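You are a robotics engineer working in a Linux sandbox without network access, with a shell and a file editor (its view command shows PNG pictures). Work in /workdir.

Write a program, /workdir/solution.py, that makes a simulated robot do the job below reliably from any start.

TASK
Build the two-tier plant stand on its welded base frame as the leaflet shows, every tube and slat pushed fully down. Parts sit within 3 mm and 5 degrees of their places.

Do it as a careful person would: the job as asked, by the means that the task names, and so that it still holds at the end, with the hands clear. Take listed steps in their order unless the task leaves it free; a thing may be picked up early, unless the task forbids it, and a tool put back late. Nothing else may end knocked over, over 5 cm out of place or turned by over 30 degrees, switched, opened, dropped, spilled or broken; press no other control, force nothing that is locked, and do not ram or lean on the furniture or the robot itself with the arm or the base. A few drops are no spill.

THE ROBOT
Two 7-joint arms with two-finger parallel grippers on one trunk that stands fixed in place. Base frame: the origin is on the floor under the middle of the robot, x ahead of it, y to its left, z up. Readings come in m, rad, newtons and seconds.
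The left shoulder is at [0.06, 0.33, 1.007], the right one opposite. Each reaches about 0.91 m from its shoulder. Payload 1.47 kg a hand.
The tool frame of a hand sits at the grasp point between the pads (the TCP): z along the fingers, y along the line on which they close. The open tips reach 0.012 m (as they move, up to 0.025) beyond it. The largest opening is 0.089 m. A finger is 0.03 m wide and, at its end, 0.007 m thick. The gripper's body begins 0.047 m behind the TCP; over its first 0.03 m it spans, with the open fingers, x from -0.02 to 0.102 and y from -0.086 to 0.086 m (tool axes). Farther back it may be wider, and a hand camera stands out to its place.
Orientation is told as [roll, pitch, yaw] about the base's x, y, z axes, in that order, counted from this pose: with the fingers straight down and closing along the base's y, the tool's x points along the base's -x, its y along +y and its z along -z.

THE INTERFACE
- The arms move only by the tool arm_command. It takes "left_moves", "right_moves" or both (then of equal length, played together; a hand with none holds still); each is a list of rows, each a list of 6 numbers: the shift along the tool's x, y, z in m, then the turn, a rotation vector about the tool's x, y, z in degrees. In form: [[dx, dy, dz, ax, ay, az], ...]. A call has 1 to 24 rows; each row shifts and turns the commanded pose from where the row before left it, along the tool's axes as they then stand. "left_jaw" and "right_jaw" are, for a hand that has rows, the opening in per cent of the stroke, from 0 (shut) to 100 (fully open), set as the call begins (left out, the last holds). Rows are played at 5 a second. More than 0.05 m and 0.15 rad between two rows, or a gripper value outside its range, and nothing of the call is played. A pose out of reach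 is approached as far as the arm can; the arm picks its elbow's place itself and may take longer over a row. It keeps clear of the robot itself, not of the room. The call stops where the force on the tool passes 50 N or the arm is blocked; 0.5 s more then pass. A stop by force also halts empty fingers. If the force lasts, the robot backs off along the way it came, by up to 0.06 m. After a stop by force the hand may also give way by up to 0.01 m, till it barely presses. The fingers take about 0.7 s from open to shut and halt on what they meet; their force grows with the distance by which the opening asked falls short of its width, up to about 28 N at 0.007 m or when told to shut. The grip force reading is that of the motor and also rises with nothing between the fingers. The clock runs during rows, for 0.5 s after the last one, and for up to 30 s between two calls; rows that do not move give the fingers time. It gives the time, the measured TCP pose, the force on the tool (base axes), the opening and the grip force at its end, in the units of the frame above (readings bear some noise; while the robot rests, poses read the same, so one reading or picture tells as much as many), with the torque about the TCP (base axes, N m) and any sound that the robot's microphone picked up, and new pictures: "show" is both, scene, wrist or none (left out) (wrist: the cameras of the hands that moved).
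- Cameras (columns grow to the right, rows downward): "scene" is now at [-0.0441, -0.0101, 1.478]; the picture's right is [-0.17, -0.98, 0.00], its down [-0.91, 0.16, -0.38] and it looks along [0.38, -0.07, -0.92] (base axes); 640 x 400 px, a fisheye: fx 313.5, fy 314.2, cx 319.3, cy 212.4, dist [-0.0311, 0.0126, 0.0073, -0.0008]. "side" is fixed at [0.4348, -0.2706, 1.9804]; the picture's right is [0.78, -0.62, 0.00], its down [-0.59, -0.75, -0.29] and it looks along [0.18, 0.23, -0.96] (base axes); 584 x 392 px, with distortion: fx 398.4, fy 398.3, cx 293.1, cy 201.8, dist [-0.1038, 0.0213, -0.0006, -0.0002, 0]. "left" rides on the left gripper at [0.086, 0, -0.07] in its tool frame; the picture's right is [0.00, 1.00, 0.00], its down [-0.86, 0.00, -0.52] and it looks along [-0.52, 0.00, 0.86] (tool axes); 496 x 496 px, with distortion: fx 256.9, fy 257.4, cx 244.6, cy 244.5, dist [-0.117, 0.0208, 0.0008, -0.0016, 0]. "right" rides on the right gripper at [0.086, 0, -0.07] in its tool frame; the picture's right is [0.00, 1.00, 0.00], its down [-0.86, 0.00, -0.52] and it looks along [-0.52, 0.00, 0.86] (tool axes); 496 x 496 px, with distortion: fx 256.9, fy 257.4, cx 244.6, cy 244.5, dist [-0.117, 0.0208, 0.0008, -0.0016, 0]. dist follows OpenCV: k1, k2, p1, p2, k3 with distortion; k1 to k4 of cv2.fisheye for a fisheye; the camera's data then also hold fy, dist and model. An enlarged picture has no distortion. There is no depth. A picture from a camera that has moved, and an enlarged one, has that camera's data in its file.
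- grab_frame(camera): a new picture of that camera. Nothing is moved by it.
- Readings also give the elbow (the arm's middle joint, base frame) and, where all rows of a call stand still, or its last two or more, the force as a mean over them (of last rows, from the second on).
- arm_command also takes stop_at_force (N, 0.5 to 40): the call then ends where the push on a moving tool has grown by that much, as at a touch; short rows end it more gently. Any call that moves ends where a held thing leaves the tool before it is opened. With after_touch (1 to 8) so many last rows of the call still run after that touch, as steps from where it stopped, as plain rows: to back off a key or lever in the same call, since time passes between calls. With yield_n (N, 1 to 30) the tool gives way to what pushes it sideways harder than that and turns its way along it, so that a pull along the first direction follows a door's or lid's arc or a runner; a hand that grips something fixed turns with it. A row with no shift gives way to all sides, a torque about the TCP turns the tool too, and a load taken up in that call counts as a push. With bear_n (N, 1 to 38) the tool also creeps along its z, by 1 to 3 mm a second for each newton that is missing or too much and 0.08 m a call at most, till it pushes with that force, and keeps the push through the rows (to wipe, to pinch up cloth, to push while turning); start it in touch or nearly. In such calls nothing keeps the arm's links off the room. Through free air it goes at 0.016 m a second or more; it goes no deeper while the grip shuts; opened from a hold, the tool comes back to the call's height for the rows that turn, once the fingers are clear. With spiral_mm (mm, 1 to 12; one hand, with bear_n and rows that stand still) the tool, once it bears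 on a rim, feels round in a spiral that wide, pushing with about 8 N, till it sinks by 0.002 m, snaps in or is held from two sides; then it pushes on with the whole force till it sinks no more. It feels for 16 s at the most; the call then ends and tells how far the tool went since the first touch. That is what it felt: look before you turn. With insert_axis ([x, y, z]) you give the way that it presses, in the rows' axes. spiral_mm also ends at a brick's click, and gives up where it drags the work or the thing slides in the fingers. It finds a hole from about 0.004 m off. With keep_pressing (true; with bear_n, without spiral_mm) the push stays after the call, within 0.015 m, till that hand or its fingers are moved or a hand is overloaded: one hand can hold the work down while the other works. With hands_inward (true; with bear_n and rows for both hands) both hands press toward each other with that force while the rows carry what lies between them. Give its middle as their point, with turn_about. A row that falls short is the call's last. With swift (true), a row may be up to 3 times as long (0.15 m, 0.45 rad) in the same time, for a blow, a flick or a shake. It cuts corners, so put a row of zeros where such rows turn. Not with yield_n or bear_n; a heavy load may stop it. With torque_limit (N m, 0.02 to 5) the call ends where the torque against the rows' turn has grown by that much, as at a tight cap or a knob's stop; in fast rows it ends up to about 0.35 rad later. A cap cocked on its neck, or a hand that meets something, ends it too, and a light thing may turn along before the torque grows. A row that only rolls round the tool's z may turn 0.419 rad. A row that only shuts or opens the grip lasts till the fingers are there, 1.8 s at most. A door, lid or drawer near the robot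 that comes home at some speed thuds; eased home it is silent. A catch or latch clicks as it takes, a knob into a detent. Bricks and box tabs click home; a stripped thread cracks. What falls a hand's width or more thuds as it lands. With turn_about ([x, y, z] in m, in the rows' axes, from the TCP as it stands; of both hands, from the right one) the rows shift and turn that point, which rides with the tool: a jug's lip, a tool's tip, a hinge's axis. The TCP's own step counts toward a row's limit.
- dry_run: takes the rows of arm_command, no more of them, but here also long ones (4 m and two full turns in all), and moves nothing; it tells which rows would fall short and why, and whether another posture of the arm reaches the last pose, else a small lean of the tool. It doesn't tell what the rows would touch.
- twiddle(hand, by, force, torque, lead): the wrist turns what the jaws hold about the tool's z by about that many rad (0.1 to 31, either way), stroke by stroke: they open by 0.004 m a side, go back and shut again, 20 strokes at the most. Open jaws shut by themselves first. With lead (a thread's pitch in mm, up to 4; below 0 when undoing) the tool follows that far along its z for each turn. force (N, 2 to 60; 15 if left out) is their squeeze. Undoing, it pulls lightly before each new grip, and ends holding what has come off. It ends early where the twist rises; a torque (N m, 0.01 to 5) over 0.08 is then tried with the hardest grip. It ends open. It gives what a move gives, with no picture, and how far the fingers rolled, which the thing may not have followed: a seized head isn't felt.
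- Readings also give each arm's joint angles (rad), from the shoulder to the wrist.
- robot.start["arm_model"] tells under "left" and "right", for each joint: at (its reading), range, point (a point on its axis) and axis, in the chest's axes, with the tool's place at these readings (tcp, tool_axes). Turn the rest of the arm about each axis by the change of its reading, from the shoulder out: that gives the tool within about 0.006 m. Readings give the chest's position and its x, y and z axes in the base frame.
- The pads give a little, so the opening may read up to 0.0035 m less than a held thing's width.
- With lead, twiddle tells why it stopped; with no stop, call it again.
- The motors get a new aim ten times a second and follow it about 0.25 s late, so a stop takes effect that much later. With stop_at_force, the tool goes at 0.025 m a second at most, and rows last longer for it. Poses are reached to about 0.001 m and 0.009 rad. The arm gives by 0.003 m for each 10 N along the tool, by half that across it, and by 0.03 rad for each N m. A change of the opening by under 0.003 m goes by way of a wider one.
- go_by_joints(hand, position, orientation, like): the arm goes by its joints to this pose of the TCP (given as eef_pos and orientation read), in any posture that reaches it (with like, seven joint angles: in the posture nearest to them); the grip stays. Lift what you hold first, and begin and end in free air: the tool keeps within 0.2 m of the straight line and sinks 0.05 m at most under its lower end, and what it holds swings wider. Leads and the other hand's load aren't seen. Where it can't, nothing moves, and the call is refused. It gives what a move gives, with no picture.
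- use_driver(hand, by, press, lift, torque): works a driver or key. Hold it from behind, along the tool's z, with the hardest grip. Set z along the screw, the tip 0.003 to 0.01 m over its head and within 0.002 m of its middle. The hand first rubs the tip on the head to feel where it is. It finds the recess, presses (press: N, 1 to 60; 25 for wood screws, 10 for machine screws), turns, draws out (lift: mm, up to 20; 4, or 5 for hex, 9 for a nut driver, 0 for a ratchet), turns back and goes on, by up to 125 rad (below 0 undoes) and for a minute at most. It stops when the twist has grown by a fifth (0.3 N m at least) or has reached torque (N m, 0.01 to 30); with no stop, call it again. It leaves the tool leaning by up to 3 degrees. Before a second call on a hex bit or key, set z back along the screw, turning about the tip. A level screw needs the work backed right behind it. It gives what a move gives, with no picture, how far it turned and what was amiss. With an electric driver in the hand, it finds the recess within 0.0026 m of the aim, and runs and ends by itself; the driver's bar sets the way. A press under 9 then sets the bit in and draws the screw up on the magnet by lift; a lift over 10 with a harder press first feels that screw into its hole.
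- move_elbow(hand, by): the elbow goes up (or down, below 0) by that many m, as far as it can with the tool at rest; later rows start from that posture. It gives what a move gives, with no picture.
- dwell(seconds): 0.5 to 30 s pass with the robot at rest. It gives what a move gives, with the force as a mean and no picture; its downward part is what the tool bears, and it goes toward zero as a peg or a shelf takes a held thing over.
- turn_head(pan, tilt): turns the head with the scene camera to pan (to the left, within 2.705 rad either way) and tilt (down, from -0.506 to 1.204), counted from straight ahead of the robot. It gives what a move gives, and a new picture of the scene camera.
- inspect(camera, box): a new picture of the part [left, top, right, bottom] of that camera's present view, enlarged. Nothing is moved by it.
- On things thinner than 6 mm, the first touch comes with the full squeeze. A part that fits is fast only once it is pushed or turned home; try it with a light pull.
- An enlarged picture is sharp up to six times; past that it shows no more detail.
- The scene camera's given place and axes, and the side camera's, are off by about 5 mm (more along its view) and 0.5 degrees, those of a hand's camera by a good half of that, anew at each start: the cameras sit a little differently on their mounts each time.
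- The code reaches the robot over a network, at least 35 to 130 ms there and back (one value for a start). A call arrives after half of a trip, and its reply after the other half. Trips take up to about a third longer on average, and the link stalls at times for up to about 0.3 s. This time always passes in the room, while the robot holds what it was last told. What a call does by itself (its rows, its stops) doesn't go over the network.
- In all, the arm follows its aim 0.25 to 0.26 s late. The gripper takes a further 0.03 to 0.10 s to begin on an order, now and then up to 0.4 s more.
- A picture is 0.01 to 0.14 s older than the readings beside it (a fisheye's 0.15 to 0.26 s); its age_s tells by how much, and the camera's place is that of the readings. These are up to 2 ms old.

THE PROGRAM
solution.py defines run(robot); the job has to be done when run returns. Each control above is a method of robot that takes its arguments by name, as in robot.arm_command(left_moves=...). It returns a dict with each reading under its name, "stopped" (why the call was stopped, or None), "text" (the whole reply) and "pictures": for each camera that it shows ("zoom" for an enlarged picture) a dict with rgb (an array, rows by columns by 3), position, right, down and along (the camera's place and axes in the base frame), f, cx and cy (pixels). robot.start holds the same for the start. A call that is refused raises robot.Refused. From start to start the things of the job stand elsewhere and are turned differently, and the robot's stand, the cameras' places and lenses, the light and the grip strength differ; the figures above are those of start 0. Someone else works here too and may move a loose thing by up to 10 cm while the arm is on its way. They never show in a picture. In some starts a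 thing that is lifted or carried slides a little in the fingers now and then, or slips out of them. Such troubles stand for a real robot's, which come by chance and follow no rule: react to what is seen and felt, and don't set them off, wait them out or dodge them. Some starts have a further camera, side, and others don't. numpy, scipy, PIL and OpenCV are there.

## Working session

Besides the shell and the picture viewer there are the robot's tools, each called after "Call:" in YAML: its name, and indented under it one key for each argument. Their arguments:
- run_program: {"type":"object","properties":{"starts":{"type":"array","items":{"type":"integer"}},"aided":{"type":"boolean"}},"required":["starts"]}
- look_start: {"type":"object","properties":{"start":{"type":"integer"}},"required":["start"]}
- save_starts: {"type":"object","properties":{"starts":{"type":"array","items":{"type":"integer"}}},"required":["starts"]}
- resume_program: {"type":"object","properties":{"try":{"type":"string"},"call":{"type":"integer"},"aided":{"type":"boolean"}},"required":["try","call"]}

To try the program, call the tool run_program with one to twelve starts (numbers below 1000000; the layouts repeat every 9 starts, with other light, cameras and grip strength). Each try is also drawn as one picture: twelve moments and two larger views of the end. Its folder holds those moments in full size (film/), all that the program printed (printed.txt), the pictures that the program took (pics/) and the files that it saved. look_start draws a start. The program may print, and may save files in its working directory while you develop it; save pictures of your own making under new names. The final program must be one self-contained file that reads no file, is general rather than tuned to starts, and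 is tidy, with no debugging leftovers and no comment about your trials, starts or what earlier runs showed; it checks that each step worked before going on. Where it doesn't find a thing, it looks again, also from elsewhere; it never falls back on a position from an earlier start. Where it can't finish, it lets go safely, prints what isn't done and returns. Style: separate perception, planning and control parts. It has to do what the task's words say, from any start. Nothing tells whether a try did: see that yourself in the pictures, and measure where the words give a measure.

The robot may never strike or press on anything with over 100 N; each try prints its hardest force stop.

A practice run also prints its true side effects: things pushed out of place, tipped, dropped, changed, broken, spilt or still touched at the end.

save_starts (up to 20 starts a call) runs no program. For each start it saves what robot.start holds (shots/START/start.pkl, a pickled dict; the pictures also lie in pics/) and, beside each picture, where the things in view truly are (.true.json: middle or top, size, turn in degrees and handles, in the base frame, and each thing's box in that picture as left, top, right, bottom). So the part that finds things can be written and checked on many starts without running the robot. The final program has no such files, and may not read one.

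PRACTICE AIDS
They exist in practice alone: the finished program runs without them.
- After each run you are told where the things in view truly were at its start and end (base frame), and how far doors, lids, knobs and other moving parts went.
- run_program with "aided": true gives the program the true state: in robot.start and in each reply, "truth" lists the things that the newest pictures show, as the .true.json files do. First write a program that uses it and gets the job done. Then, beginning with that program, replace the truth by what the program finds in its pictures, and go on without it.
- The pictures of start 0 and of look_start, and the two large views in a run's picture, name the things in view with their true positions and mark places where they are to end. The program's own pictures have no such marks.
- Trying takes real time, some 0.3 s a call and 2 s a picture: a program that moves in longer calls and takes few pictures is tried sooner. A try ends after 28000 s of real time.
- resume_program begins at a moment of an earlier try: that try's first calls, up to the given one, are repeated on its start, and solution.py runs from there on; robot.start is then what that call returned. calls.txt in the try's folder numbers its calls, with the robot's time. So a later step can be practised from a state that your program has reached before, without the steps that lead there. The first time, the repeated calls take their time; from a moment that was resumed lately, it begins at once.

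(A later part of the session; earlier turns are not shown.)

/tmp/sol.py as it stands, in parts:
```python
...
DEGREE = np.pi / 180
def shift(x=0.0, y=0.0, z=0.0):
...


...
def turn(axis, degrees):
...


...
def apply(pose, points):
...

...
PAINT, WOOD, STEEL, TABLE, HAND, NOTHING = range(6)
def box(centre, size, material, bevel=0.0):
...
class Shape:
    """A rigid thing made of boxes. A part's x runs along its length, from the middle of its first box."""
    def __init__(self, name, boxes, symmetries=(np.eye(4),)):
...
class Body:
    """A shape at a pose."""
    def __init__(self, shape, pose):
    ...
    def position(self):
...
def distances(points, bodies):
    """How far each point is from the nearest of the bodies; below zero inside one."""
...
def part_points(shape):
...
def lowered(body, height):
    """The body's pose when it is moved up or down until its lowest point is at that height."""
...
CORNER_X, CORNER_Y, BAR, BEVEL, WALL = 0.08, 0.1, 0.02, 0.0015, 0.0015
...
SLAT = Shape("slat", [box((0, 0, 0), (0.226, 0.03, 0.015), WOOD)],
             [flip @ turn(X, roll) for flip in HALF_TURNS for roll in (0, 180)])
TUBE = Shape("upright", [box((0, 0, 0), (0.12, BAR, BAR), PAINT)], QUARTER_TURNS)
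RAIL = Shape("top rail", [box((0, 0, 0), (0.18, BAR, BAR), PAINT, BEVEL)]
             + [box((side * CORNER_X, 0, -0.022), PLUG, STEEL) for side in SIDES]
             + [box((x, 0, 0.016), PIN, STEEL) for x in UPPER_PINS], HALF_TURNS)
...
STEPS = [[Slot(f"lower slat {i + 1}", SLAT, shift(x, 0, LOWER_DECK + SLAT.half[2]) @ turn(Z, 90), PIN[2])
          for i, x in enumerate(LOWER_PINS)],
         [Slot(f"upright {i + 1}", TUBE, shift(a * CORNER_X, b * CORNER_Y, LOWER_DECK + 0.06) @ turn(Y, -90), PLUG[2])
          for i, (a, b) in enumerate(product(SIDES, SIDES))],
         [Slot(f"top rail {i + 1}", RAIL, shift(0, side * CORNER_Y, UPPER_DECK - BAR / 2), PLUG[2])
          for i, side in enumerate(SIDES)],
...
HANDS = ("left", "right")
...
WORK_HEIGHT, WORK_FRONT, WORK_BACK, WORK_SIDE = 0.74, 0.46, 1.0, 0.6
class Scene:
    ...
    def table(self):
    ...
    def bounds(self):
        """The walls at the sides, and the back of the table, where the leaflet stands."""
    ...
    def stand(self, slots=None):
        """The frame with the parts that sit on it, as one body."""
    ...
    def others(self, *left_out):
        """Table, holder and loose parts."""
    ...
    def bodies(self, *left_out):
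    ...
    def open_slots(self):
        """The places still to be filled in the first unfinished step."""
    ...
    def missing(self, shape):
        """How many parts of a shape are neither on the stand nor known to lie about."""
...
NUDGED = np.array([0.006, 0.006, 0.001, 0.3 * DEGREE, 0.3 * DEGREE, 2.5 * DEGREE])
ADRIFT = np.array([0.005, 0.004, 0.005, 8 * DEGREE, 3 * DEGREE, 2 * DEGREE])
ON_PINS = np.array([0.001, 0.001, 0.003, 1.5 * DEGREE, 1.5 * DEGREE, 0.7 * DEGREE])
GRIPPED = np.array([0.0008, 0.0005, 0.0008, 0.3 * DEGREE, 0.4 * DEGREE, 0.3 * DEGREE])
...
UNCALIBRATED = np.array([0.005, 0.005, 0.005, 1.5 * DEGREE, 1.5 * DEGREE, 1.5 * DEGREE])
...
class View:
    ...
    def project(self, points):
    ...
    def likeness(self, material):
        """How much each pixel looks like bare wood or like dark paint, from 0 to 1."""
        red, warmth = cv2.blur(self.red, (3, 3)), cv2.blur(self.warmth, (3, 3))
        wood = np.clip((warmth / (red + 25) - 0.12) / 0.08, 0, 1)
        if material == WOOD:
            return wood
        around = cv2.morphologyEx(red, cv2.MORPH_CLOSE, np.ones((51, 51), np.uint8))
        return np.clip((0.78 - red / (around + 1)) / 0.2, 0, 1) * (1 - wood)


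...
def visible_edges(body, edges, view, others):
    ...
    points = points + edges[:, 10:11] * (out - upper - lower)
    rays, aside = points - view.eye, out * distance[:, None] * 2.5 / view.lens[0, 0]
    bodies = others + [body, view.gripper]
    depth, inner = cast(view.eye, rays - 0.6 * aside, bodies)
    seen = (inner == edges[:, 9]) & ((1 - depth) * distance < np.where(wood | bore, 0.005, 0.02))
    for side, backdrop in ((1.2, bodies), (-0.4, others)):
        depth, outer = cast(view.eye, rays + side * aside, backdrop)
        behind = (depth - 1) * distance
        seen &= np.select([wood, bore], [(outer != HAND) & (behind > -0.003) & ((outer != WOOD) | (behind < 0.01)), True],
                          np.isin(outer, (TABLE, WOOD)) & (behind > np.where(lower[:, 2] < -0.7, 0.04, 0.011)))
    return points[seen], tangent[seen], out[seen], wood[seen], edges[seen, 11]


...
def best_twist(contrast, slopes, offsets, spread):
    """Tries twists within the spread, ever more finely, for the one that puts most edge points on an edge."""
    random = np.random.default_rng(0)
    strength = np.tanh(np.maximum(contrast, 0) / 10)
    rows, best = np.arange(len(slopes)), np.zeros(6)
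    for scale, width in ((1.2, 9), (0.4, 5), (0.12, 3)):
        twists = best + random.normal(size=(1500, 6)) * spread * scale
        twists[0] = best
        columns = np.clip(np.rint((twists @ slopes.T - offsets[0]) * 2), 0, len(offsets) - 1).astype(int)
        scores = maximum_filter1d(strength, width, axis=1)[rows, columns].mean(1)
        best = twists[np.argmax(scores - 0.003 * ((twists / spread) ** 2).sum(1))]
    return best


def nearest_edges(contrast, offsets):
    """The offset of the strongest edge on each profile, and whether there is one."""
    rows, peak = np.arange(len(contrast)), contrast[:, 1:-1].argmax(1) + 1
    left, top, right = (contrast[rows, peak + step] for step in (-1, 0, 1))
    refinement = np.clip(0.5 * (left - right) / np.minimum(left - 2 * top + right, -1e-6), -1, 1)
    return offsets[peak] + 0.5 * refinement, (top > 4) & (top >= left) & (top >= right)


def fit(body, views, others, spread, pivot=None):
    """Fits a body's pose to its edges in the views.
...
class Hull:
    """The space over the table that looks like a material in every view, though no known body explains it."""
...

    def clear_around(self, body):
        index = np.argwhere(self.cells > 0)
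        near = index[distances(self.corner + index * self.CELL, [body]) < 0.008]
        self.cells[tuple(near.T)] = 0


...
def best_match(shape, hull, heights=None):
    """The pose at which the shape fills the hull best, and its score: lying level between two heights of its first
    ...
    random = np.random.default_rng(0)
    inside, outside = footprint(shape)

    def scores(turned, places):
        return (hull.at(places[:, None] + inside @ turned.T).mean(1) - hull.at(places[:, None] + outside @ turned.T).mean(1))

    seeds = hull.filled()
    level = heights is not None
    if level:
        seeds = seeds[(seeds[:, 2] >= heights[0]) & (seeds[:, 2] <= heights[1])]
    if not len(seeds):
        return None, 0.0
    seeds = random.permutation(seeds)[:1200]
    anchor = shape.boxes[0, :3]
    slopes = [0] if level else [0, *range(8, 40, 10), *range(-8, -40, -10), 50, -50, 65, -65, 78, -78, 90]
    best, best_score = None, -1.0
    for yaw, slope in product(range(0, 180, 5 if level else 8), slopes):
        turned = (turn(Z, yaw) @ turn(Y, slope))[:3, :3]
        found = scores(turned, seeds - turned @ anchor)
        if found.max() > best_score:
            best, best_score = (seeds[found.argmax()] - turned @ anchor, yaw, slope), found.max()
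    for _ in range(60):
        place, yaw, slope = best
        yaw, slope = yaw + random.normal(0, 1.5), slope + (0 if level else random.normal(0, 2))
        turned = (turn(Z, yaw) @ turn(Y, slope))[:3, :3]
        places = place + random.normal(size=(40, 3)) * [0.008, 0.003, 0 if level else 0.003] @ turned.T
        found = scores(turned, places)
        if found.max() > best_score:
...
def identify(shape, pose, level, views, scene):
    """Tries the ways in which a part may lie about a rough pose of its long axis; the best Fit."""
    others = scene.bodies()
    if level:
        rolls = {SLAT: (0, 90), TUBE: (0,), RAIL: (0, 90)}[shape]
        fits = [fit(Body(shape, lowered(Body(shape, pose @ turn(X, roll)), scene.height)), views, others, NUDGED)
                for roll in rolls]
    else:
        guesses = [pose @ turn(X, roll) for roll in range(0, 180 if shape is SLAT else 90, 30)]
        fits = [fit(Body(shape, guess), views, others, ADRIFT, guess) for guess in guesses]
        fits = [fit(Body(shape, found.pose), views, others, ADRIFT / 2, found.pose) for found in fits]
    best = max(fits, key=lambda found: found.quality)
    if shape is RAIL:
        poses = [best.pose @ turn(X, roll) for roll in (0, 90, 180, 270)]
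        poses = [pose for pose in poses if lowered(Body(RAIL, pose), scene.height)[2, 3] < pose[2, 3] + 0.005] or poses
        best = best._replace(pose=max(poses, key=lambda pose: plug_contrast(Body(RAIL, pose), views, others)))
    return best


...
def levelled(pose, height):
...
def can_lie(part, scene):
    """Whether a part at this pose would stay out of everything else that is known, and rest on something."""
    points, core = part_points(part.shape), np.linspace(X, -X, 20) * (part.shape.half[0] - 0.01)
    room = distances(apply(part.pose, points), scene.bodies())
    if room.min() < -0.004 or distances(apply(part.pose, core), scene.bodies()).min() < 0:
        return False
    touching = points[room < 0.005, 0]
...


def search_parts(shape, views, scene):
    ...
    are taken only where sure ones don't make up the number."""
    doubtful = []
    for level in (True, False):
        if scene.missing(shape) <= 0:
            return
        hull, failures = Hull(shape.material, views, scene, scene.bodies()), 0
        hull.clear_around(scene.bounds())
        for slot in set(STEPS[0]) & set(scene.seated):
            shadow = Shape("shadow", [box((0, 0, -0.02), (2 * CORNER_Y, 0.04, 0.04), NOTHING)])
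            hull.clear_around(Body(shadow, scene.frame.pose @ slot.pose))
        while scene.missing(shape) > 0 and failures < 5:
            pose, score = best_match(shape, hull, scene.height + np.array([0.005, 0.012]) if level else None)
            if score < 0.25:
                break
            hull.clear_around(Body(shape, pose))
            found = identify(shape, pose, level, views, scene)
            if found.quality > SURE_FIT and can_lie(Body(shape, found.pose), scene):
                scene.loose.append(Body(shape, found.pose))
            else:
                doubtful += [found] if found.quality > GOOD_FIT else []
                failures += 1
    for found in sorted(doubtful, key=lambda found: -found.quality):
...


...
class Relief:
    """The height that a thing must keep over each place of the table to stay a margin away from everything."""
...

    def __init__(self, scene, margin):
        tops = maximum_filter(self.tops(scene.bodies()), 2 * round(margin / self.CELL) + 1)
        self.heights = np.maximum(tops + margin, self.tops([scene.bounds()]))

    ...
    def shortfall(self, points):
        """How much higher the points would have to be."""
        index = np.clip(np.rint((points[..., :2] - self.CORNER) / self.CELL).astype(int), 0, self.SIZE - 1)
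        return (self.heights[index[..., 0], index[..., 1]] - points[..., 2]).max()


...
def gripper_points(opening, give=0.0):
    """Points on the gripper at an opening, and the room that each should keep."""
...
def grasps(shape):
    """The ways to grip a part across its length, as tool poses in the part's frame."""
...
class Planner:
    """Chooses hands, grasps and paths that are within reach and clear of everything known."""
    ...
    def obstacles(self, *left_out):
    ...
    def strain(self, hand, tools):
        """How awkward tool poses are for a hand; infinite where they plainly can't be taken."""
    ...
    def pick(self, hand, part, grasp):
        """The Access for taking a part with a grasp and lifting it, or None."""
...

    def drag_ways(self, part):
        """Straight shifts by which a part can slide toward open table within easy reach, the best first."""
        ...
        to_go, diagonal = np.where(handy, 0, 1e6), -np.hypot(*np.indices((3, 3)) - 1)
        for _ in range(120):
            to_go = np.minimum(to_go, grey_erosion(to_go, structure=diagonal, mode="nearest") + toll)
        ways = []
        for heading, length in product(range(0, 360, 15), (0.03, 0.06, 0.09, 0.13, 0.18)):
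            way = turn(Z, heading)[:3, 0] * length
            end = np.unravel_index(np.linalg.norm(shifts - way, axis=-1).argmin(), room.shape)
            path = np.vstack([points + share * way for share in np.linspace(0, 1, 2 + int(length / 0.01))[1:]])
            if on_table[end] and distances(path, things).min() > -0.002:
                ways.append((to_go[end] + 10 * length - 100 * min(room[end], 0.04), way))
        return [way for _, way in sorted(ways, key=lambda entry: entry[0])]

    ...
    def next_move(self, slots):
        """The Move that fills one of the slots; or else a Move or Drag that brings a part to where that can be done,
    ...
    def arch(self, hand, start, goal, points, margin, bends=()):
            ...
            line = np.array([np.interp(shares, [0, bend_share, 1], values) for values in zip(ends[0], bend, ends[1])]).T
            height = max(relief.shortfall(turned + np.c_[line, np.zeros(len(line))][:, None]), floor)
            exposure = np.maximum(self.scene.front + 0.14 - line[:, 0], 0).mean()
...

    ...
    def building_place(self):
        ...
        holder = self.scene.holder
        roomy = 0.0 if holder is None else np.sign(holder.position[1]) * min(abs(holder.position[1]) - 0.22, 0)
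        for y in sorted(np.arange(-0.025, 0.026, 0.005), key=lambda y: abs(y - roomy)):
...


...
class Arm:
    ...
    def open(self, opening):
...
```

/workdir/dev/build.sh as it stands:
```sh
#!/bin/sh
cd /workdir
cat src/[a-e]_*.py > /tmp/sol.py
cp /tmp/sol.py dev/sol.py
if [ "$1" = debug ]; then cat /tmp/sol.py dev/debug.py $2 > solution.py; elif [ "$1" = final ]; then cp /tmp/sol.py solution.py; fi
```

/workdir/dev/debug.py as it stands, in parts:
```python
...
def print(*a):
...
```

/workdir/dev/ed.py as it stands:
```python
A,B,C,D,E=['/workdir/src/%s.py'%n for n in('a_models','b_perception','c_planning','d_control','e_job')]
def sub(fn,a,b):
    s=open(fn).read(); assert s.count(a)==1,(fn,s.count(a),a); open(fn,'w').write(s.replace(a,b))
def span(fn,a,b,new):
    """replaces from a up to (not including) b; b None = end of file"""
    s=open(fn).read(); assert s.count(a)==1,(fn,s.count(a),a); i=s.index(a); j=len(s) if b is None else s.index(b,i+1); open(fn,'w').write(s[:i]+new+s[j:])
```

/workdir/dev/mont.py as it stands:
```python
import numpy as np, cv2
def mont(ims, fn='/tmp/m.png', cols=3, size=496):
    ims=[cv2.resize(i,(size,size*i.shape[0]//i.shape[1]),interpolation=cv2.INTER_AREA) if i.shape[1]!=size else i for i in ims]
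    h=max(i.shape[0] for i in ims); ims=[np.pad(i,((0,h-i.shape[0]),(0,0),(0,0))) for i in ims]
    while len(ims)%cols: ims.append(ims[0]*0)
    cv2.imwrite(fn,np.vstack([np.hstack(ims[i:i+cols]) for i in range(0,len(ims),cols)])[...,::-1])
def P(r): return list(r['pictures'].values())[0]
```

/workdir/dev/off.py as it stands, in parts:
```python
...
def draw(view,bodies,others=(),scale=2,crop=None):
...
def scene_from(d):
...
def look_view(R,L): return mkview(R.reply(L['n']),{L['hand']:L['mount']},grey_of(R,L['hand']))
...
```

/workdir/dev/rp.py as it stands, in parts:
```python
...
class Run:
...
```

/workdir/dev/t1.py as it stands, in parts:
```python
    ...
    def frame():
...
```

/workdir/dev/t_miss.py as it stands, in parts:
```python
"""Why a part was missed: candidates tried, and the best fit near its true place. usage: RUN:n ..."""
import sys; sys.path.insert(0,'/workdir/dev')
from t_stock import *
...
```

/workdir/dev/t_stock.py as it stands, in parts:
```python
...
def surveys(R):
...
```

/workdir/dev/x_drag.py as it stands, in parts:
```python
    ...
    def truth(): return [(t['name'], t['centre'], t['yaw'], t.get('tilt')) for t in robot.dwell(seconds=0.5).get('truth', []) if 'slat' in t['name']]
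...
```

View /tmp/m.png

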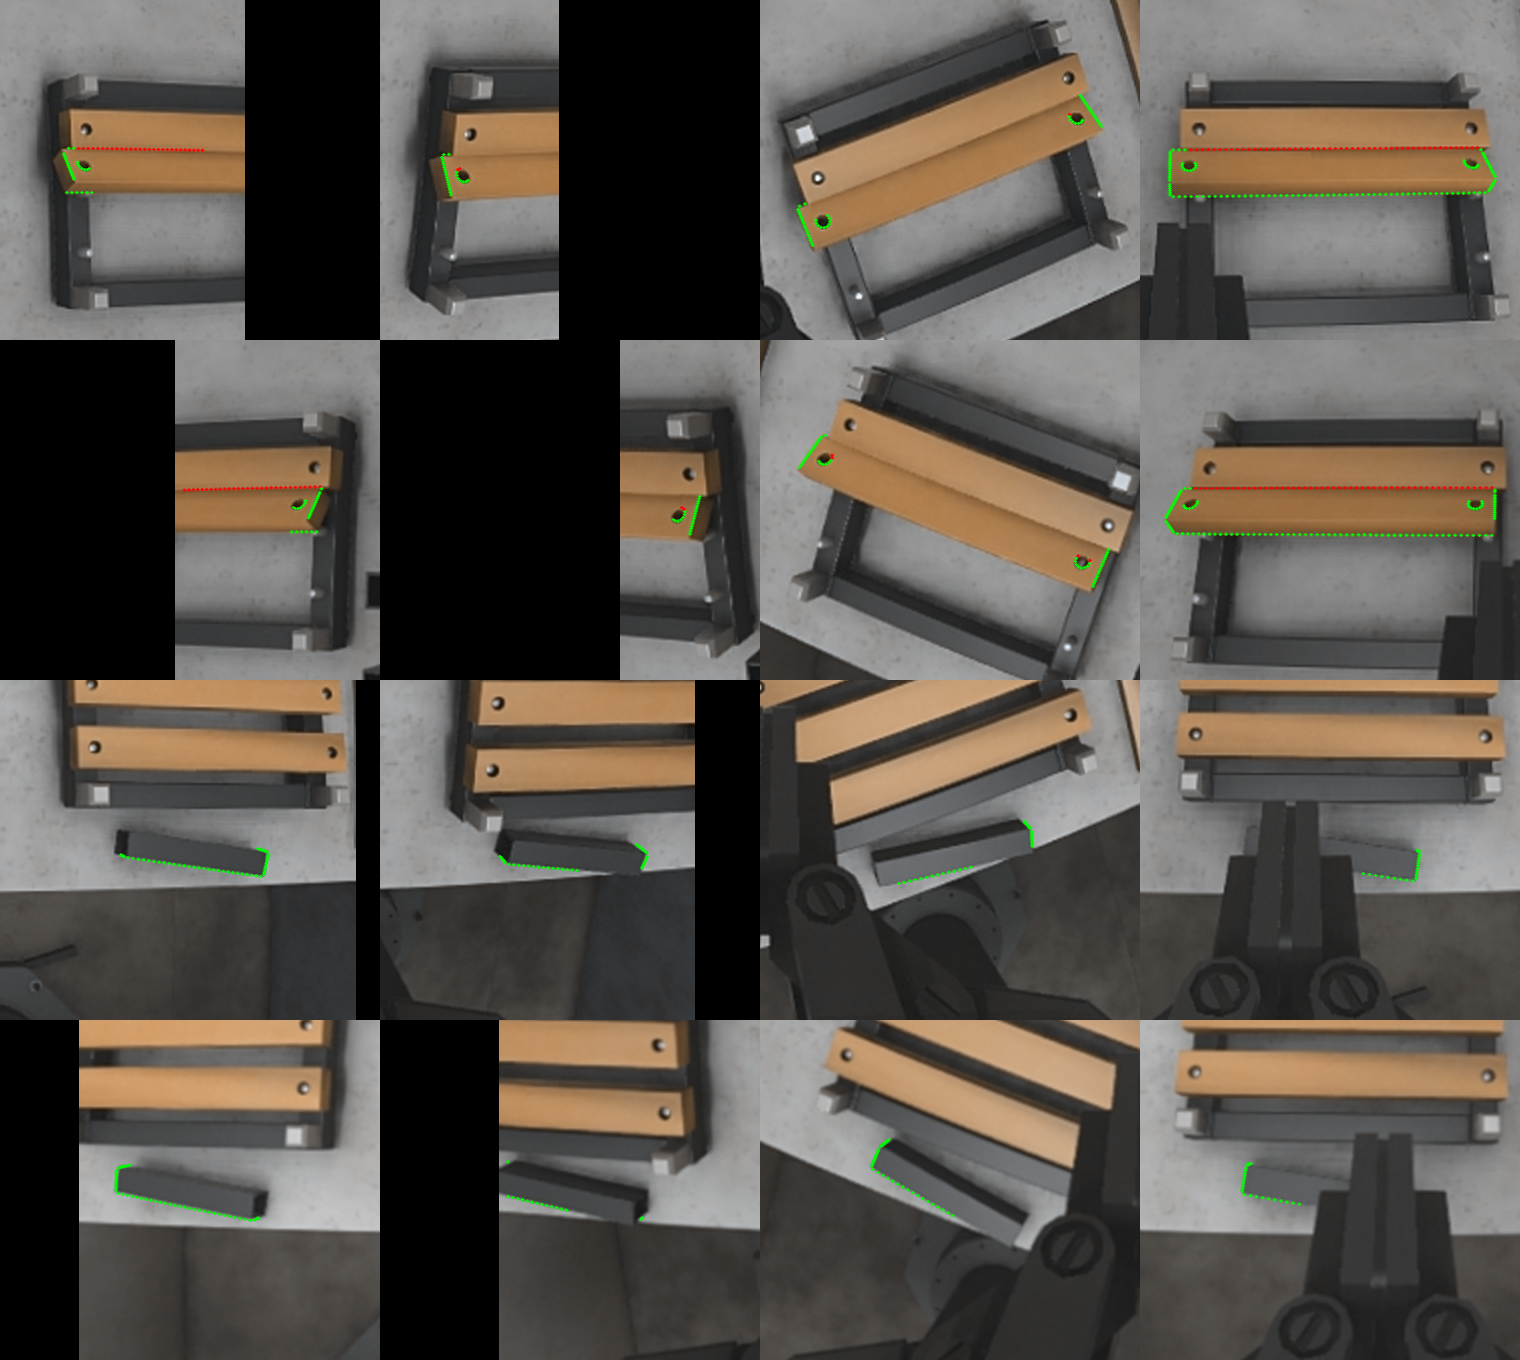

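```bash
cd /workdir; cat > /tmp/e.py <<'E'
import sys; sys.path.insert(0,'/workdir/dev')
from ed import *
sub(B,'''        seen &= np.select([wood, bore], [(outer != HAND) & (behind > -0.003) & ((outer != WOOD) | (behind < 0.01)), True],
                          np.isin(outer, (TABLE, WOOD)) & (behind > np.where(lower[:, 2] < -0.7, 0.04, 0.011)))
''','''        sets_off_wood = (outer != HAND) & (behind > -0.003) & ((outer != WOOD) | (~outline & (behind < 0.01)))
        sets_off_paint = np.isin(outer, (TABLE, WOOD)) & (behind > np.where(lower[:, 2] < -0.7, 0.04, 0.011))
        seen &= bore | np.where(wood, sets_off_wood, sets_off_paint)
''')
span(B,"    rows, best = np.arange(len(slopes)), np.zeros(6)","def nearest_edges",'''    starts = np.arange(len(slopes)) * len(offsets)
    best = np.zeros((1, 6))
    for scale, width in ((1.2, 13), (0.4, 9), (0.15, 5), (0.06, 3)):
        twists = np.r_[best, random.choice(best, 2000) + random.normal(size=(2000, 6)) * spread * scale]
        columns = np.clip(np.rint((twists @ slopes.T - offsets[0]) * 2), 0, len(offsets) - 1).astype(int)
        scores = maximum_filter1d(strength, width, axis=1).take(starts + columns).mean(1)
        best = twists[np.argsort(0.003 * ((twists / spread) ** 2).sum(1) - scores)[:20]]
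    return best[0]


''')
sub(B,"ADRIFT = np.array([0.005, 0.004, 0.005, 8 * DEGREE, 3 * DEGREE, 2 * DEGREE])\n",
"SIGHTED = np.array([0.016, 0.006, 0.001, 0.3 * DEGREE, 0.3 * DEGREE, 5 * DEGREE])\nADRIFT = np.array([0.016, 0.007, 0.008, 8 * DEGREE, 6 * DEGREE, 5 * DEGREE])\n")
span(B,"    if level:\n        rolls =","    if shape is RAIL:\n        poses",'''    if level:
        spread, rolls = SIGHTED, (0,) if shape is TUBE else (0, 90)
        guesses = [lowered(Body(shape, pose @ turn(X, roll)), scene.height) for roll in rolls]
    else:
        spread, guesses = ADRIFT, [pose @ turn(X, roll) for roll in range(0, 180 if shape is SLAT else 90, 30)]

    def refit(guess, share):
        return fit(Body(shape, guess), views, others, spread * share, levelled(guess, guess[2, 3]) if level else guess)

    best = max((refit(refit(guess, 1).pose, 0.4) for guess in guesses), key=lambda found: found.quality)
    best = max(best, refit(best.pose, 0.25), key=lambda found: found.quality)
''')
sub(B,'''    def clear_around(self, body):
        index = np.argwhere(self.cells > 0)
        near = index[distances(self.corner + index * self.CELL, [body]) < 0.008]
''','''    def clear_around(self, body, margin=0.008):
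        index = np.argwhere(self.cells > 0)
        near = index[distances(self.corner + index * self.CELL, [body]) < margin]
''')
sub(B,"np.clip((0.78 - red / (around + 1)) / 0.2, 0, 1)","np.clip((0.83 - red / (around + 1)) / 0.18, 0, 1)")
span(B,"    points, core = part_points(part.shape)","    room = distances(",'''    points, core = part_points(part.shape), np.linspace(X, -X, 20) * (part.shape.half[0] - 0.03)
    points = points[np.abs(points[:, 1:]).max(1) >= part.shape.half[1:].min()]
''')
sub(B,'''    """Whether a part at this pose would stay out of everything else that is known, and rest on something."""''',
'''    """Whether a part at this pose would stay out of everything else that is known, and rest on something. Its ends
    may hold a peg or a plug."""''')
span(B,"    doubtful = []\n    for level in","            if score < 0.25:",'''    if scene.missing(shape) <= 0:
        return
    hull, doubtful = Hull(shape.material, views, scene, scene.bodies()), []
    hull.clear_around(scene.table(), 0.006)
    hull.clear_around(scene.bounds(), 0.02)
    for slot in set(STEPS[0]) & set(scene.seated):
        shadow = Shape("shadow", [box((0, 0, -0.02), (2 * CORNER_Y, 0.04, 0.04), NOTHING)])
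        hull.clear_around(Body(shadow, scene.frame.pose @ slot.pose))
    cells = hull.cells
    for height in [0.012] + [0.036] * (shape is RAIL) + [None]:
        hull.cells, level, failures = cells.copy(), height is not None, 0
        for part in scene.loose:
            hull.clear_around(part, 0.004)
        while scene.missing(shape) > 0 and failures < (3 if level else 5):
            pose, score = best_match(shape, hull, scene.height + height + np.array([-0.002, 0.002]) if level else None)
''')
E
python /tmp/e.py; dev/build.sh; export OMP_NUM_THREADS=1 OPENBLAS_NUM_THREADS=1
(python dev/t_miss.py 010_start2:189 010_start2:260 010_start6:354 010_start7:280 > /tmp/s1.txt 2>&1 &) ; python dev/t_miss.py 010_start1:259 010_start1:337  010_start4:427  010_start1:397 > /tmp/s2.txt 2>&1; sleep 20; cat /tmp/s1.txt /tmp/s2.txt | sed 's/  */ /g; s/\.\]/]/g; s/\. / /g'
```

```text
== 010_start2:189
 slat L [680 240 753] [10 0 0] s1.00 -> [682 239 748] q0.99 m0.00 n637 True
 slat L [663 -9 753] [-0 10 0] s0.68 -> [663 9 764] q0.46 m0.44 n281 False
 slat F [672 16 785] [ 0 10 0] s1.00 -> [673 9 778] q0.98 m0.01 n357 True
== 010_start2:260
 slat L [669 175 753] [-10 1 0] s1.00 -> [678 175 755] q0.73 m0.04 n546 True
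 slat L [666 -6 753] [ 0 10 0] s0.74 -> [663 9 764] q0.44 m0.45 n292 False
 slat F [672 12 785] [ 0 10 0] s1.00 -> [673 9 777] q0.98 m0.00 n390 True
 slat F [666 175 758] [-10 1 -1] s1.00 -> [678 174 755] q0.78 m0.04 n476 True
== 010_start6:354
 top rail L [ 713 -123 752] [10 0 0] s0.66 -> [ 700 -141 773] q0.84 m0.07 n307 True
== 010_start7:280
 upright L [531 -32 753] [ 1 10 0] s0.57 -> [534 10 751] q0.91 m0.05 n282 True
 upright L [756 44 753] [ 1 10 0] s0.50 -> [745 47 746] q0.46 m0.42 n58 False
 upright L [ 645 -120 753] [10 0 0] s0.43 -> [ 630 -102 751] q0.00 m0.00 n0 False
 upright L [751 -82 753] [-0 10 0] s0.41 -> [ 739 -107 750] q0.17 m0.68 n53 False
 upright F [833 531 820] [ 3 6 -7] s0.72 -> [825 534 837] q0.50 m0.04 n37 False
 upright F [650 537 812] [-2 6 -8] s0.72 -> [648 529 843] q0.50 m0.04 n37 False
 upright F [872 546 800] [ 3 6 -7] s0.76 -> [871 552 814] q0.38 m0.07 n31 False
 upright F [ 640 -116 749] [10 -0 -0] s0.62 -> [ 637 -116 751] q0.09 m0.84 n17 True
 upright F [688 548 797] [-2 6 -8] s0.65 -> [682 553 807] q0.77 m0.04 n76 False
== 010_start1:259
 upright L [ 637 -137 752] [-10 3 0] s0.75 -> [ 652 -140 751] q0.68 m0.17 n193 True
 upright L [ 674 -128 752] [-9 3 0] s0.58 -> [ 652 -140 751] q0.68 m0.17 n193 True
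 upright L [749 46 752] [ 1 10 0] s0.48 -> [743 43 750] q0.50 m0.20 n37 False
 upright F [ 645 -128 772] [-10 1 -1] s0.91 -> [ 652 -140 751] q0.71 m0.17 n193 True
 upright F [ 647 -177 798] [5 1 9] s0.94 -> [ 645 -174 808] q0.82 m0.13 n154 True
 upright F [ 655 -146 754] [-10 -0 -0] s0.79 -> [ 652 -140 751] q0.80 m0.11 n191 True
== 010_start1:337
 upright L [ 612 -135 752] [-10 3 0] s0.89 -> [ 621 -137 750] q0.53 m0.31 n147 True
 upright L [756 44 752] [-0 10 0] s0.45 -> [750 39 750] q0.10 m0.78 n27 False
 upright L [653 122 752] [-10 1 0] s0.43 -> [639 115 750] q0.19 m0.66 n11 False
 upright F [ 623 -138 756] [-10 2 2] s0.93 -> [ 621 -137 750] q0.57 m0.29 n144 True
 upright F [625 -8 845] [ 0 10 0] s0.71 -> [630 -1 828] q0.21 m0.76 n66 False
 upright F [614 551 811] [-5 4 -8] s0.68 -> [609 560 810] q0.48 m0.33 n35 False
 upright F [ 632 -130 898] [ -0 -0 -10] s0.73 -> [ 626 -127 872] q0.39 m0.55 n63 False
 upright F [655 549 816] [-4 5 -8] s0.61 -> [647 557 827] q0.60 m0.14 n34 False
== 010_start4:427
 upright L [833 -40 752] [ 3 10 0] s1.00 -> [830 -44 750] q0.90 m0.05 n361 True
 upright L [ 636 -108 752] [10 -0 0] s0.51 -> [ 638 -108 750] q0.05 m0.89 n9 True
 upright L [753 52 752] [ 1 10 0] s0.53 -> [753 52 750] q0.00 m0.00 n0 False
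 upright L [650 129 752] [-10 0 0] s0.52 -> [653 122 750] q0.23 m0.56 n17 False
 upright F [ 672 -172 823] [ -1 2 -10] s0.91 -> [ 669 -176 808] q0.88 m0.09 n182 True
== 010_start1:397
 upright L [ 656 -120 752] [10 0 0] s0.75 -> [ 621 -140 750] q0.28 m0.64 n84 True
 upright L [ 617 -143 752] [10 -1 0] s0.85 -> [ 621 -140 750] q0.27 m0.65 n80 True
 upright L [752 44 752] [ 1 10 0] s0.47 -> [744 46 746] q0.53 m0.36 n77 False
 upright F [ 650 -140 787] [5 8 4] s0.97 -> [ 653 -129 781] q0.61 m0.32 n151 True
 upright F [ 627 -120 772] [-10 -1 -1] s0.96 -> [ 620 -132 762] q0.43 m0.48 n122 False
 upright F [ 656 -182 819] [0 4 9] s0.94 -> [ 655 -195 804] q0.73 m0.21 n152 True
 upright F [ 658 -131 756] [ 9 3 -2] s0.80 -> [ 667 -139 756] q0.36 m0.49 n74 False
 upright F [ 604 -122 749] [10 3 -0] s0.67 -> [ 621 -135 751] q0.38 m0.50 n91 False
MISSED upright [0.62, -0.134, 0.75] -100.0 90 | near truth [ 621 -136 751] [10 -0 1] q0.65 m0.26 n59 False
```

```bash
cd /workdir; cat > /tmp/a.py <<'E'
import sys; sys.path.insert(0,'/workdir/dev')
from t_stock import *
R=Run('010_start1'); cur,S=[s for s in surveys(R) if s[1]['n']==337][0]
sc=scene_from(pickle.load(open('/tmp/scenes/010_start1_337.pkl','rb'))); views=[look_view(R,L) for L in cur]
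print([t for t in R.truth(cur[0]['n']) if 'frame' in t['name'] or 'holder' in t['name']], sc.frame.position, sc.holder.position,[ (L['n'],L['hand']) for L in cur])
print([ [t for t in R.truth(L['n']) if t['name']=='upright tube' and t['centre'][2]<0.76] for L in cur[:1]])
g=shift(0.62,-0.134,0.75)@turn(Z,-10); B=Body(TUBE,g); ims=[]
for v in [views[i] for i in (0,1,3,7)]:
    c=(v.project(g[:3,3])*5).astype(int); im=draw(v,[B],sc.bodies(),5); im=np.clip(im*1.5,0,255).astype(np.uint8)
    im=np.pad(im,((900,900),(900,900),(0,0))); c+=900; ims.append(im[c[1]-300:c[1]+300,c[0]-190:c[0]+190])
    f=fit(sc.stand(),[v],sc.others(),UNCALIBRATED*[1,1,.1,.1,.1,.1]); print(v.hand,(f.pose[:3,3]-sc.frame.position)*1000,f.quality)
cv2.imwrite('/tmp/m.png',np.hstack(ims)[...,::-1])
E
python /tmp/a.py
```

```text
[{'name': 'wooden parts holder', 'centre': [0.692, -0.215, 0.751], 'size': [0.116, 0.28, 0.022], 'yaw': -91.0, 'tilt': 0, 'foot_top_z': [0.74, 0.762]}] [0.66 0.   0.74] [ 0.69 -0.22  0.74] [(322, 'right'), (324, 'right'), (326, 'right'), (328, 'right'), (331, 'left'), (333, 'left'), (335, 'left'), (337, 'left')]
[[{'name': 'upright tube', 'centre': [0.62, -0.134, 0.75], 'size': [0.02, 0.02, 0.12], 'yaw': -100.0, 'tilt': 90, 'foot_top_z': [0.74, 0.76]}]]
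right [0.4  0.19 0.29] 0.9111111111111111
right [0.55 0.35 0.25] 0.8913043478260869
right [-0.42  0.15  0.56] 0.978021978021978
left [-0.52  0.39  0.95] 0.9306930693069307
```

View /tmp/m.png

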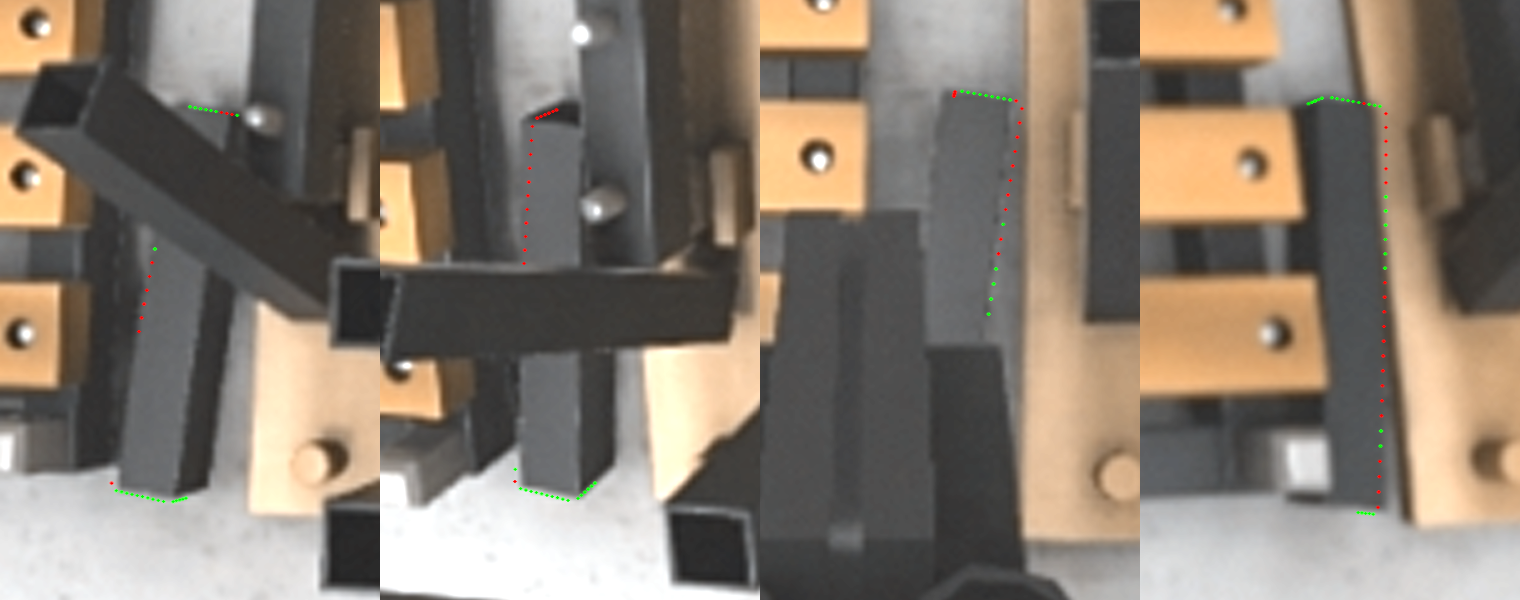

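```bash
cd /workdir; export OMP_NUM_THREADS=1 OPENBLAS_NUM_THREADS=1; cp -r /tmp/scenes /tmp/scenes0
(python dev/t_stock.py 010_start2 010_start0 010_start6 010_start1 010_start4 010_start5 > /tmp/s1.txt 2>&1 &)
cat > dev/t_plan.py <<'E'
"""Plans on saved scenes; drags are applied as pure shifts. usage: t_plan.py RUN_n ..."""
import sys; sys.path.insert(0,'/workdir/dev')
from rp import *
from off import *
def o(T): return (round(np.degrees(np.arctan2(T[1, 0], T[0, 0]))), round(np.degrees(np.arccos(np.clip(-T[2, 2], -1, 1)))), round(np.degrees(np.arcsin(np.clip(T[2, 1], -1, 1)))))
def mm(p): return np.round(p*1000).astype(int).tolist()
def simulate(pl,sc,steps=8,until=None,say=print):
    for i in range(steps):
        slots=sc.open_slots()
        if not slots: return True
        t=time.process_time(); m=pl.next_move(slots); t=time.process_time()-t
        if m is None: say('   NONE %.0fs'%t); return False
        if isinstance(m,Drag):
            say('   drag',m.hand,m.part.shape.name,mm(m.part.position),o(m.tool),mm(m.way),'%.0fs'%t); m.part.pose=shift(*m.way)@m.part.pose
        else:
            say('   move',m.hand,m.part.shape.name,mm(m.part.position),o(m.pick.tool),'->',m.target.slot.name if m.target.slot else mm(m.target.pose[:3,3]),o(m.target.pose@m.grasp.pose),'%.0fs'%t)
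            if m.target.slot:
                sc.loose.remove(m.part); sc.seated.append(m.target.slot)
                if until is None or until not in sc.loose: return True
            else:
                P=m.target.pose
                if m.part.shape is SLAT and 0.3<abs(P[2,2])<0.9: P=levelled(P,0)
                m.part.pose=lowered(Body(m.part.shape,P),sc.height)
    return False
if __name__=='__main__':
    for a in sys.argv[1:]:
        name=a.rsplit('_',1)[0]; R=Run(name); sc=scene_from(pickle.load(open('/tmp/scenes0/%s.pkl'%a,'rb')))
        print(a,len(sc.seated)); simulate(Planner(R.rec[0][2],sc),sc)
E
python dev/t_plan.py 010_start0_327 010_start0_420 010_start0_550 010_start1_208 010_start1_234 010_start4_274 010_start4_325 010_start4_477 010_start2_99 010_start2_223 010_start2_371
```

```text
010_start0_327 8
   drag right top rail [725, -161, 751] (60, 45, 0) [58, 16, 0] 3s
   drag right top rail [783, -145, 751] (60, 45, 0) [-30, 0, 0] 3s
   drag right top rail [753, -145, 751] (30, 45, 0) [-30, 0, 0] 5s
   drag right top rail [723, -145, 751] (30, 45, 0) [30, 0, 0] 4s
   drag right top rail [753, -145, 751] (30, 45, 0) [-30, 0, 0] 4s
   drag right top rail [723, -145, 751] (30, 45, 0) [30, 0, 0] 4s
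   drag right top rail [753, -145, 751] (30, 45, 0) [-30, 0, 0] 4s
   drag right top rail [723, -145, 751] (30, 45, 0) [30, 0, 0] 5s
010_start0_420 8
   drag right top rail [686, -161, 751] (30, 45, 0) [58, 16, 0] 5s
   drag right top rail [744, -146, 751] (60, 45, 0) [30, 0, 0] 5s
   drag right top rail [774, -146, 751] (60, 30, 0) [30, 0, 0] 4s
   drag right top rail [804, -146, 751] (60, 45, 0) [-30, 0, 0] 3s
   drag right top rail [774, -146, 751] (60, 30, 0) [30, 0, 0] 3s
   drag right top rail [804, -146, 751] (60, 45, 0) [-30, 0, 0] 2s
   drag right top rail [774, -146, 751] (60, 30, 0) [30, 0, 0] 3s
   drag right top rail [804, -146, 751] (60, 45, 0) [-30, 0, 0] 2s
010_start0_550 8
   move right top rail [659, -156, 750] (-179, 0, 0) -> top rail 2 (2, 90, -90) 0s
010_start1_208 3
   drag right upright [685, -124, 750] (-30, 30, 0) [130, 0, 0] 7s
   move right upright [815, -124, 750] (173, 15, 0) -> upright 1 (0, 75, 0) 0s
010_start1_234 3
   drag left upright [652, -140, 751] (-60, 45, 0) [90, 0, 0] 6s
   drag right upright [742, -140, 751] (30, 30, 0) [87, 23, 0] 5s
   move right upright [829, -116, 751] (173, 15, 0) -> upright 1 (0, 75, 0) 0s
010_start4_274 3
   drag left upright [761, -42, 771] (-30, 30, 0) [47, 174, 0] 10s
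   drag left upright [807, 132, 771] (0, 30, 0) [-90, 156, 0] 7s
   move left upright [657, -175, 807] (-2, 30, 0) -> upright 1 (0, 30, 0) 0s
010_start4_325 3
   drag left upright [817, -49, 750] (-30, 45, 0) [0, 180, 0] 2s
   drag left upright [817, 131, 750] (0, 30, 0) [-127, 127, 0] 2s
   move left upright [657, -175, 807] (-2, 30, 0) -> upright 1 (0, 30, 0) 0s
010_start4_477 3
   drag left upright [787, 148, 750] (0, 30, 0) [-34, 126, 0] 2s
   move right upright [604, -237, 807] (0, 30, 0) -> upright 1 (0, 30, 0) 0s
010_start2_99 1
   drag left slat [671, 10, 778] (0, 15, 0) [0, 180, 0] 7s
   move left slat [718, 316, 748] (-6, 30, 0) -> lower slat 3 (-90, 30, 0) 7s
010_start2_223 1
   move left slat [684, 148, 785] (-51, 46, 2) -> [680, 240, 764] (22, 52, 45) 4s
   drag left slat [673, 9, 777] (0, 15, 0) [0, 180, 0] 2s
   move right slat [644, -424, 748] (9, 30, 0) -> lower slat 3 (90, 30, 0) 7s
010_start2_371 1
   drag left slat [672, 10, 779] (0, 15, 0) [-42, -42, 0] 10s
   move left slat [630, -33, 779] (-106, 56, -53) -> [680, 240, 764] (14, 48, 45) 1s
   move left slat [680, 240, 748] (0, 30, 0) -> lower slat 2 (-90, 30, 0) 0s
```

```bash
cd /workdir; cat > /tmp/e.py <<'E'
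import sys; sys.path.insert(0,'/workdir/dev')
from ed import *
sub(C,'''    def __init__(self, scene, margin):
        tops = maximum_filter(self.tops(scene.bodies()),''','''    def __init__(self, scene, margin, *left_out):
        tops = maximum_filter(self.tops(scene.bodies(*left_out)),''')
sub(C,'''        """How much higher the points would have to be."""''','''        """How much higher each set of points would have to be."""''')
sub(C,"- points[..., 2]).max()","- points[..., 2]).max(-1)")
sub(C,"np.zeros(len(line))][:, None]), floor)","np.zeros(len(line))][:, None]).max(), floor)")
sub(C,"abs(holder.position[1]) - 0.22, 0)","abs(holder.position[1]) - 0.235, 0)")
span(C,"    def drag_ways(self, part):","        for _ in range(120):",'''    def within_grasp(self, part, shifts):
        """For each of many level shifts of a part, whether a hand could grip it there from above."""
        relief, found = Relief(self.scene, 0.005, part), np.zeros(len(shifts), bool)
        for grasp in grasps(part.shape):
            tool = part.pose @ grasp.pose
            if grasp.cost < 3 and tool[2, 2] < -0.5:
                tools = np.tile(tool, (len(shifts), 1, 1))
                tools[:, :3, 3] += shifts
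                due = ~found & (np.minimum(*(self.strain(hand, tools) for hand in HANDS)) < 2)
                points = gripper_points(round(grasp.width + 0.005, 4))[0]
                points = apply(tool, points[points[:, 2] > -0.12][::3])
                found[due] = relief.shortfall(points + shifts[due, None]) < 0.005
        return found

    def drag_ways(self, part):
        """Straight shifts by which a part can slide toward where it can be gripped, the best first."""
        scene, cell, things = self.scene, 0.01, self.obstacles(part)[1:]
        points = apply(shift(z=0.002) @ part.pose, part_points(part.shape))
        steps = [np.arange(round((low - now) / cell), round((high - now) / cell))
                 for low, high, now in zip((scene.front, -WORK_SIDE), (WORK_BACK, WORK_SIDE), part.position)]
        shifts = np.stack(np.meshgrid(*steps, [0], indexing="ij"), -1).reshape(-1, 3) * cell
        size, sample = [len(step) for step in steps], np.random.default_rng(0).permutation(points)[:80]
        room = np.min([distances(shifts + point, things) for point in sample], 0).reshape(size)
        on_table = (shifts[:, 0] + points[:, 0].min() > scene.front + 0.02).reshape(size)
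        handy = (self.within_grasp(part, shifts) & (np.linalg.norm(shifts, axis=1) > cell)).reshape(size)
        handy &= on_table & (room > -0.002)
        toll = 1 + np.interp(room, [-0.002, 0, 0.015], [20, 1, 0]) + 20 * ~on_table
        to_go = np.where(handy, 12 * (1 - cv2.blur(handy * 1.0, (5, 3))), 1e6)
        diagonal = -np.hypot(*np.indices((3, 3)) - 1)
''')
sub(C,"(0.03, 0.06, 0.09, 0.13, 0.18)","(0.015, 0.03, 0.05, 0.075, 0.1, 0.135)")
sub(C,"np.linalg.norm(shifts - way, axis=-1).argmin(), room.shape)","np.linalg.norm(shifts - way, axis=1).argmin(), size)")
sub(C,"10 * length - 100 * min(room[end], 0.04)","10 * length - 50 * min(room[end], 0.03)")
E
python /tmp/e.py; dev/build.sh; export OMP_NUM_THREADS=1 OPENBLAS_NUM_THREADS=1
python dev/t_plan.py 010_start0_327 010_start0_420 010_start0_472 010_start1_208 010_start1_234 010_start4_274 010_start4_325 010_start2_99 ; cat /tmp/s1.txt | cut -c5-150 | grep "MISS\|GHOST\| e[4-9]"; wc -l /tmp/s1.txt
```

```text
010_start0_327 8
   drag right top rail [725, -161, 751] (30, 45, 0) [-26, 15, 0] 7s
   move right top rail [700, -146, 751] (0, 0, 0) -> top rail 2 (-178, 90, 90) 0s
010_start0_420 8
   drag right top rail [686, -161, 751] (30, 45, 0) [29, 8, 0] 6s
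   drag right top rail [715, -153, 751] (30, 45, 0) [30, 0, 0] 6s
   drag right top rail [745, -153, 751] (30, 45, 0) [-30, 0, 0] 6s
   drag right top rail [715, -153, 751] (30, 45, 0) [30, 0, 0] 7s
   drag right top rail [745, -153, 751] (30, 45, 0) [-30, 0, 0] 6s
   drag right top rail [715, -153, 751] (30, 45, 0) [30, 0, 0] 6s
   drag right top rail [745, -153, 751] (30, 45, 0) [-30, 0, 0] 6s
   drag right top rail [715, -153, 751] (30, 45, 0) [30, 0, 0] 6s
010_start0_472 8
   drag right top rail [807, -162, 751] (30, 45, 0) [-75, 0, 0] 4s
   drag right top rail [732, -162, 751] (30, 45, 0) [-26, 15, 0] 5s
   move right top rail [706, -147, 751] (-1, 0, 0) -> top rail 2 (-178, 90, 90) 0s
010_start1_208 3
   drag right upright [685, -124, 750] (-30, 30, 0) [135, 0, 0] 10s
   move right upright [820, -124, 750] (173, 15, 0) -> upright 1 (0, 75, 0) 0s
010_start1_234 3
   drag left upright [652, -140, 751] (-60, 45, 0) [100, 0, 0] 12s
   drag right upright [752, -140, 751] (0, 30, 0) [72, 19, 0] 11s
   move right upright [825, -120, 751] (173, 15, 0) -> upright 1 (0, 75, 0) 0s
010_start4_274 3
   drag right upright [761, -42, 771] (30, 45, 0) [65, 37, 0] 11s
   drag right upright [826, -5, 771] (30, 45, 0) [-13, 48, 0] 10s
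   drag left upright [813, 43, 771] (0, 45, 0) [13, -48, 0] 9s
   drag right upright [826, -5, 771] (30, 45, 0) [-13, 48, 0] 11s
   drag left upright [813, 43, 771] (0, 45, 0) [13, -48, 0] 10s
   drag right upright [826, -5, 771] (30, 45, 0) [-13, 48, 0] 11s
   drag left upright [813, 43, 771] (0, 45, 0) [13, -48, 0] 10s
   drag right upright [826, -5, 771] (30, 45, 0) [-13, 48, 0] 10s
010_start4_325 3
   drag right upright [817, -49, 750] (30, 30, 0) [-43, -25, 0] 4s
   move right upright [773, -74, 750] (74, 30, 0) -> upright 3 (-180, 60, 0) 0s
010_start2_99 1
   drag left slat [671, 10, 778] (0, 15, 0) [-48, -13, 0] 10s
   move left slat [623, -3, 778] (-67, 48, 33) -> lower slat 2 (-90, 38, 0) 1s
27 /tmp/s1.txt
```

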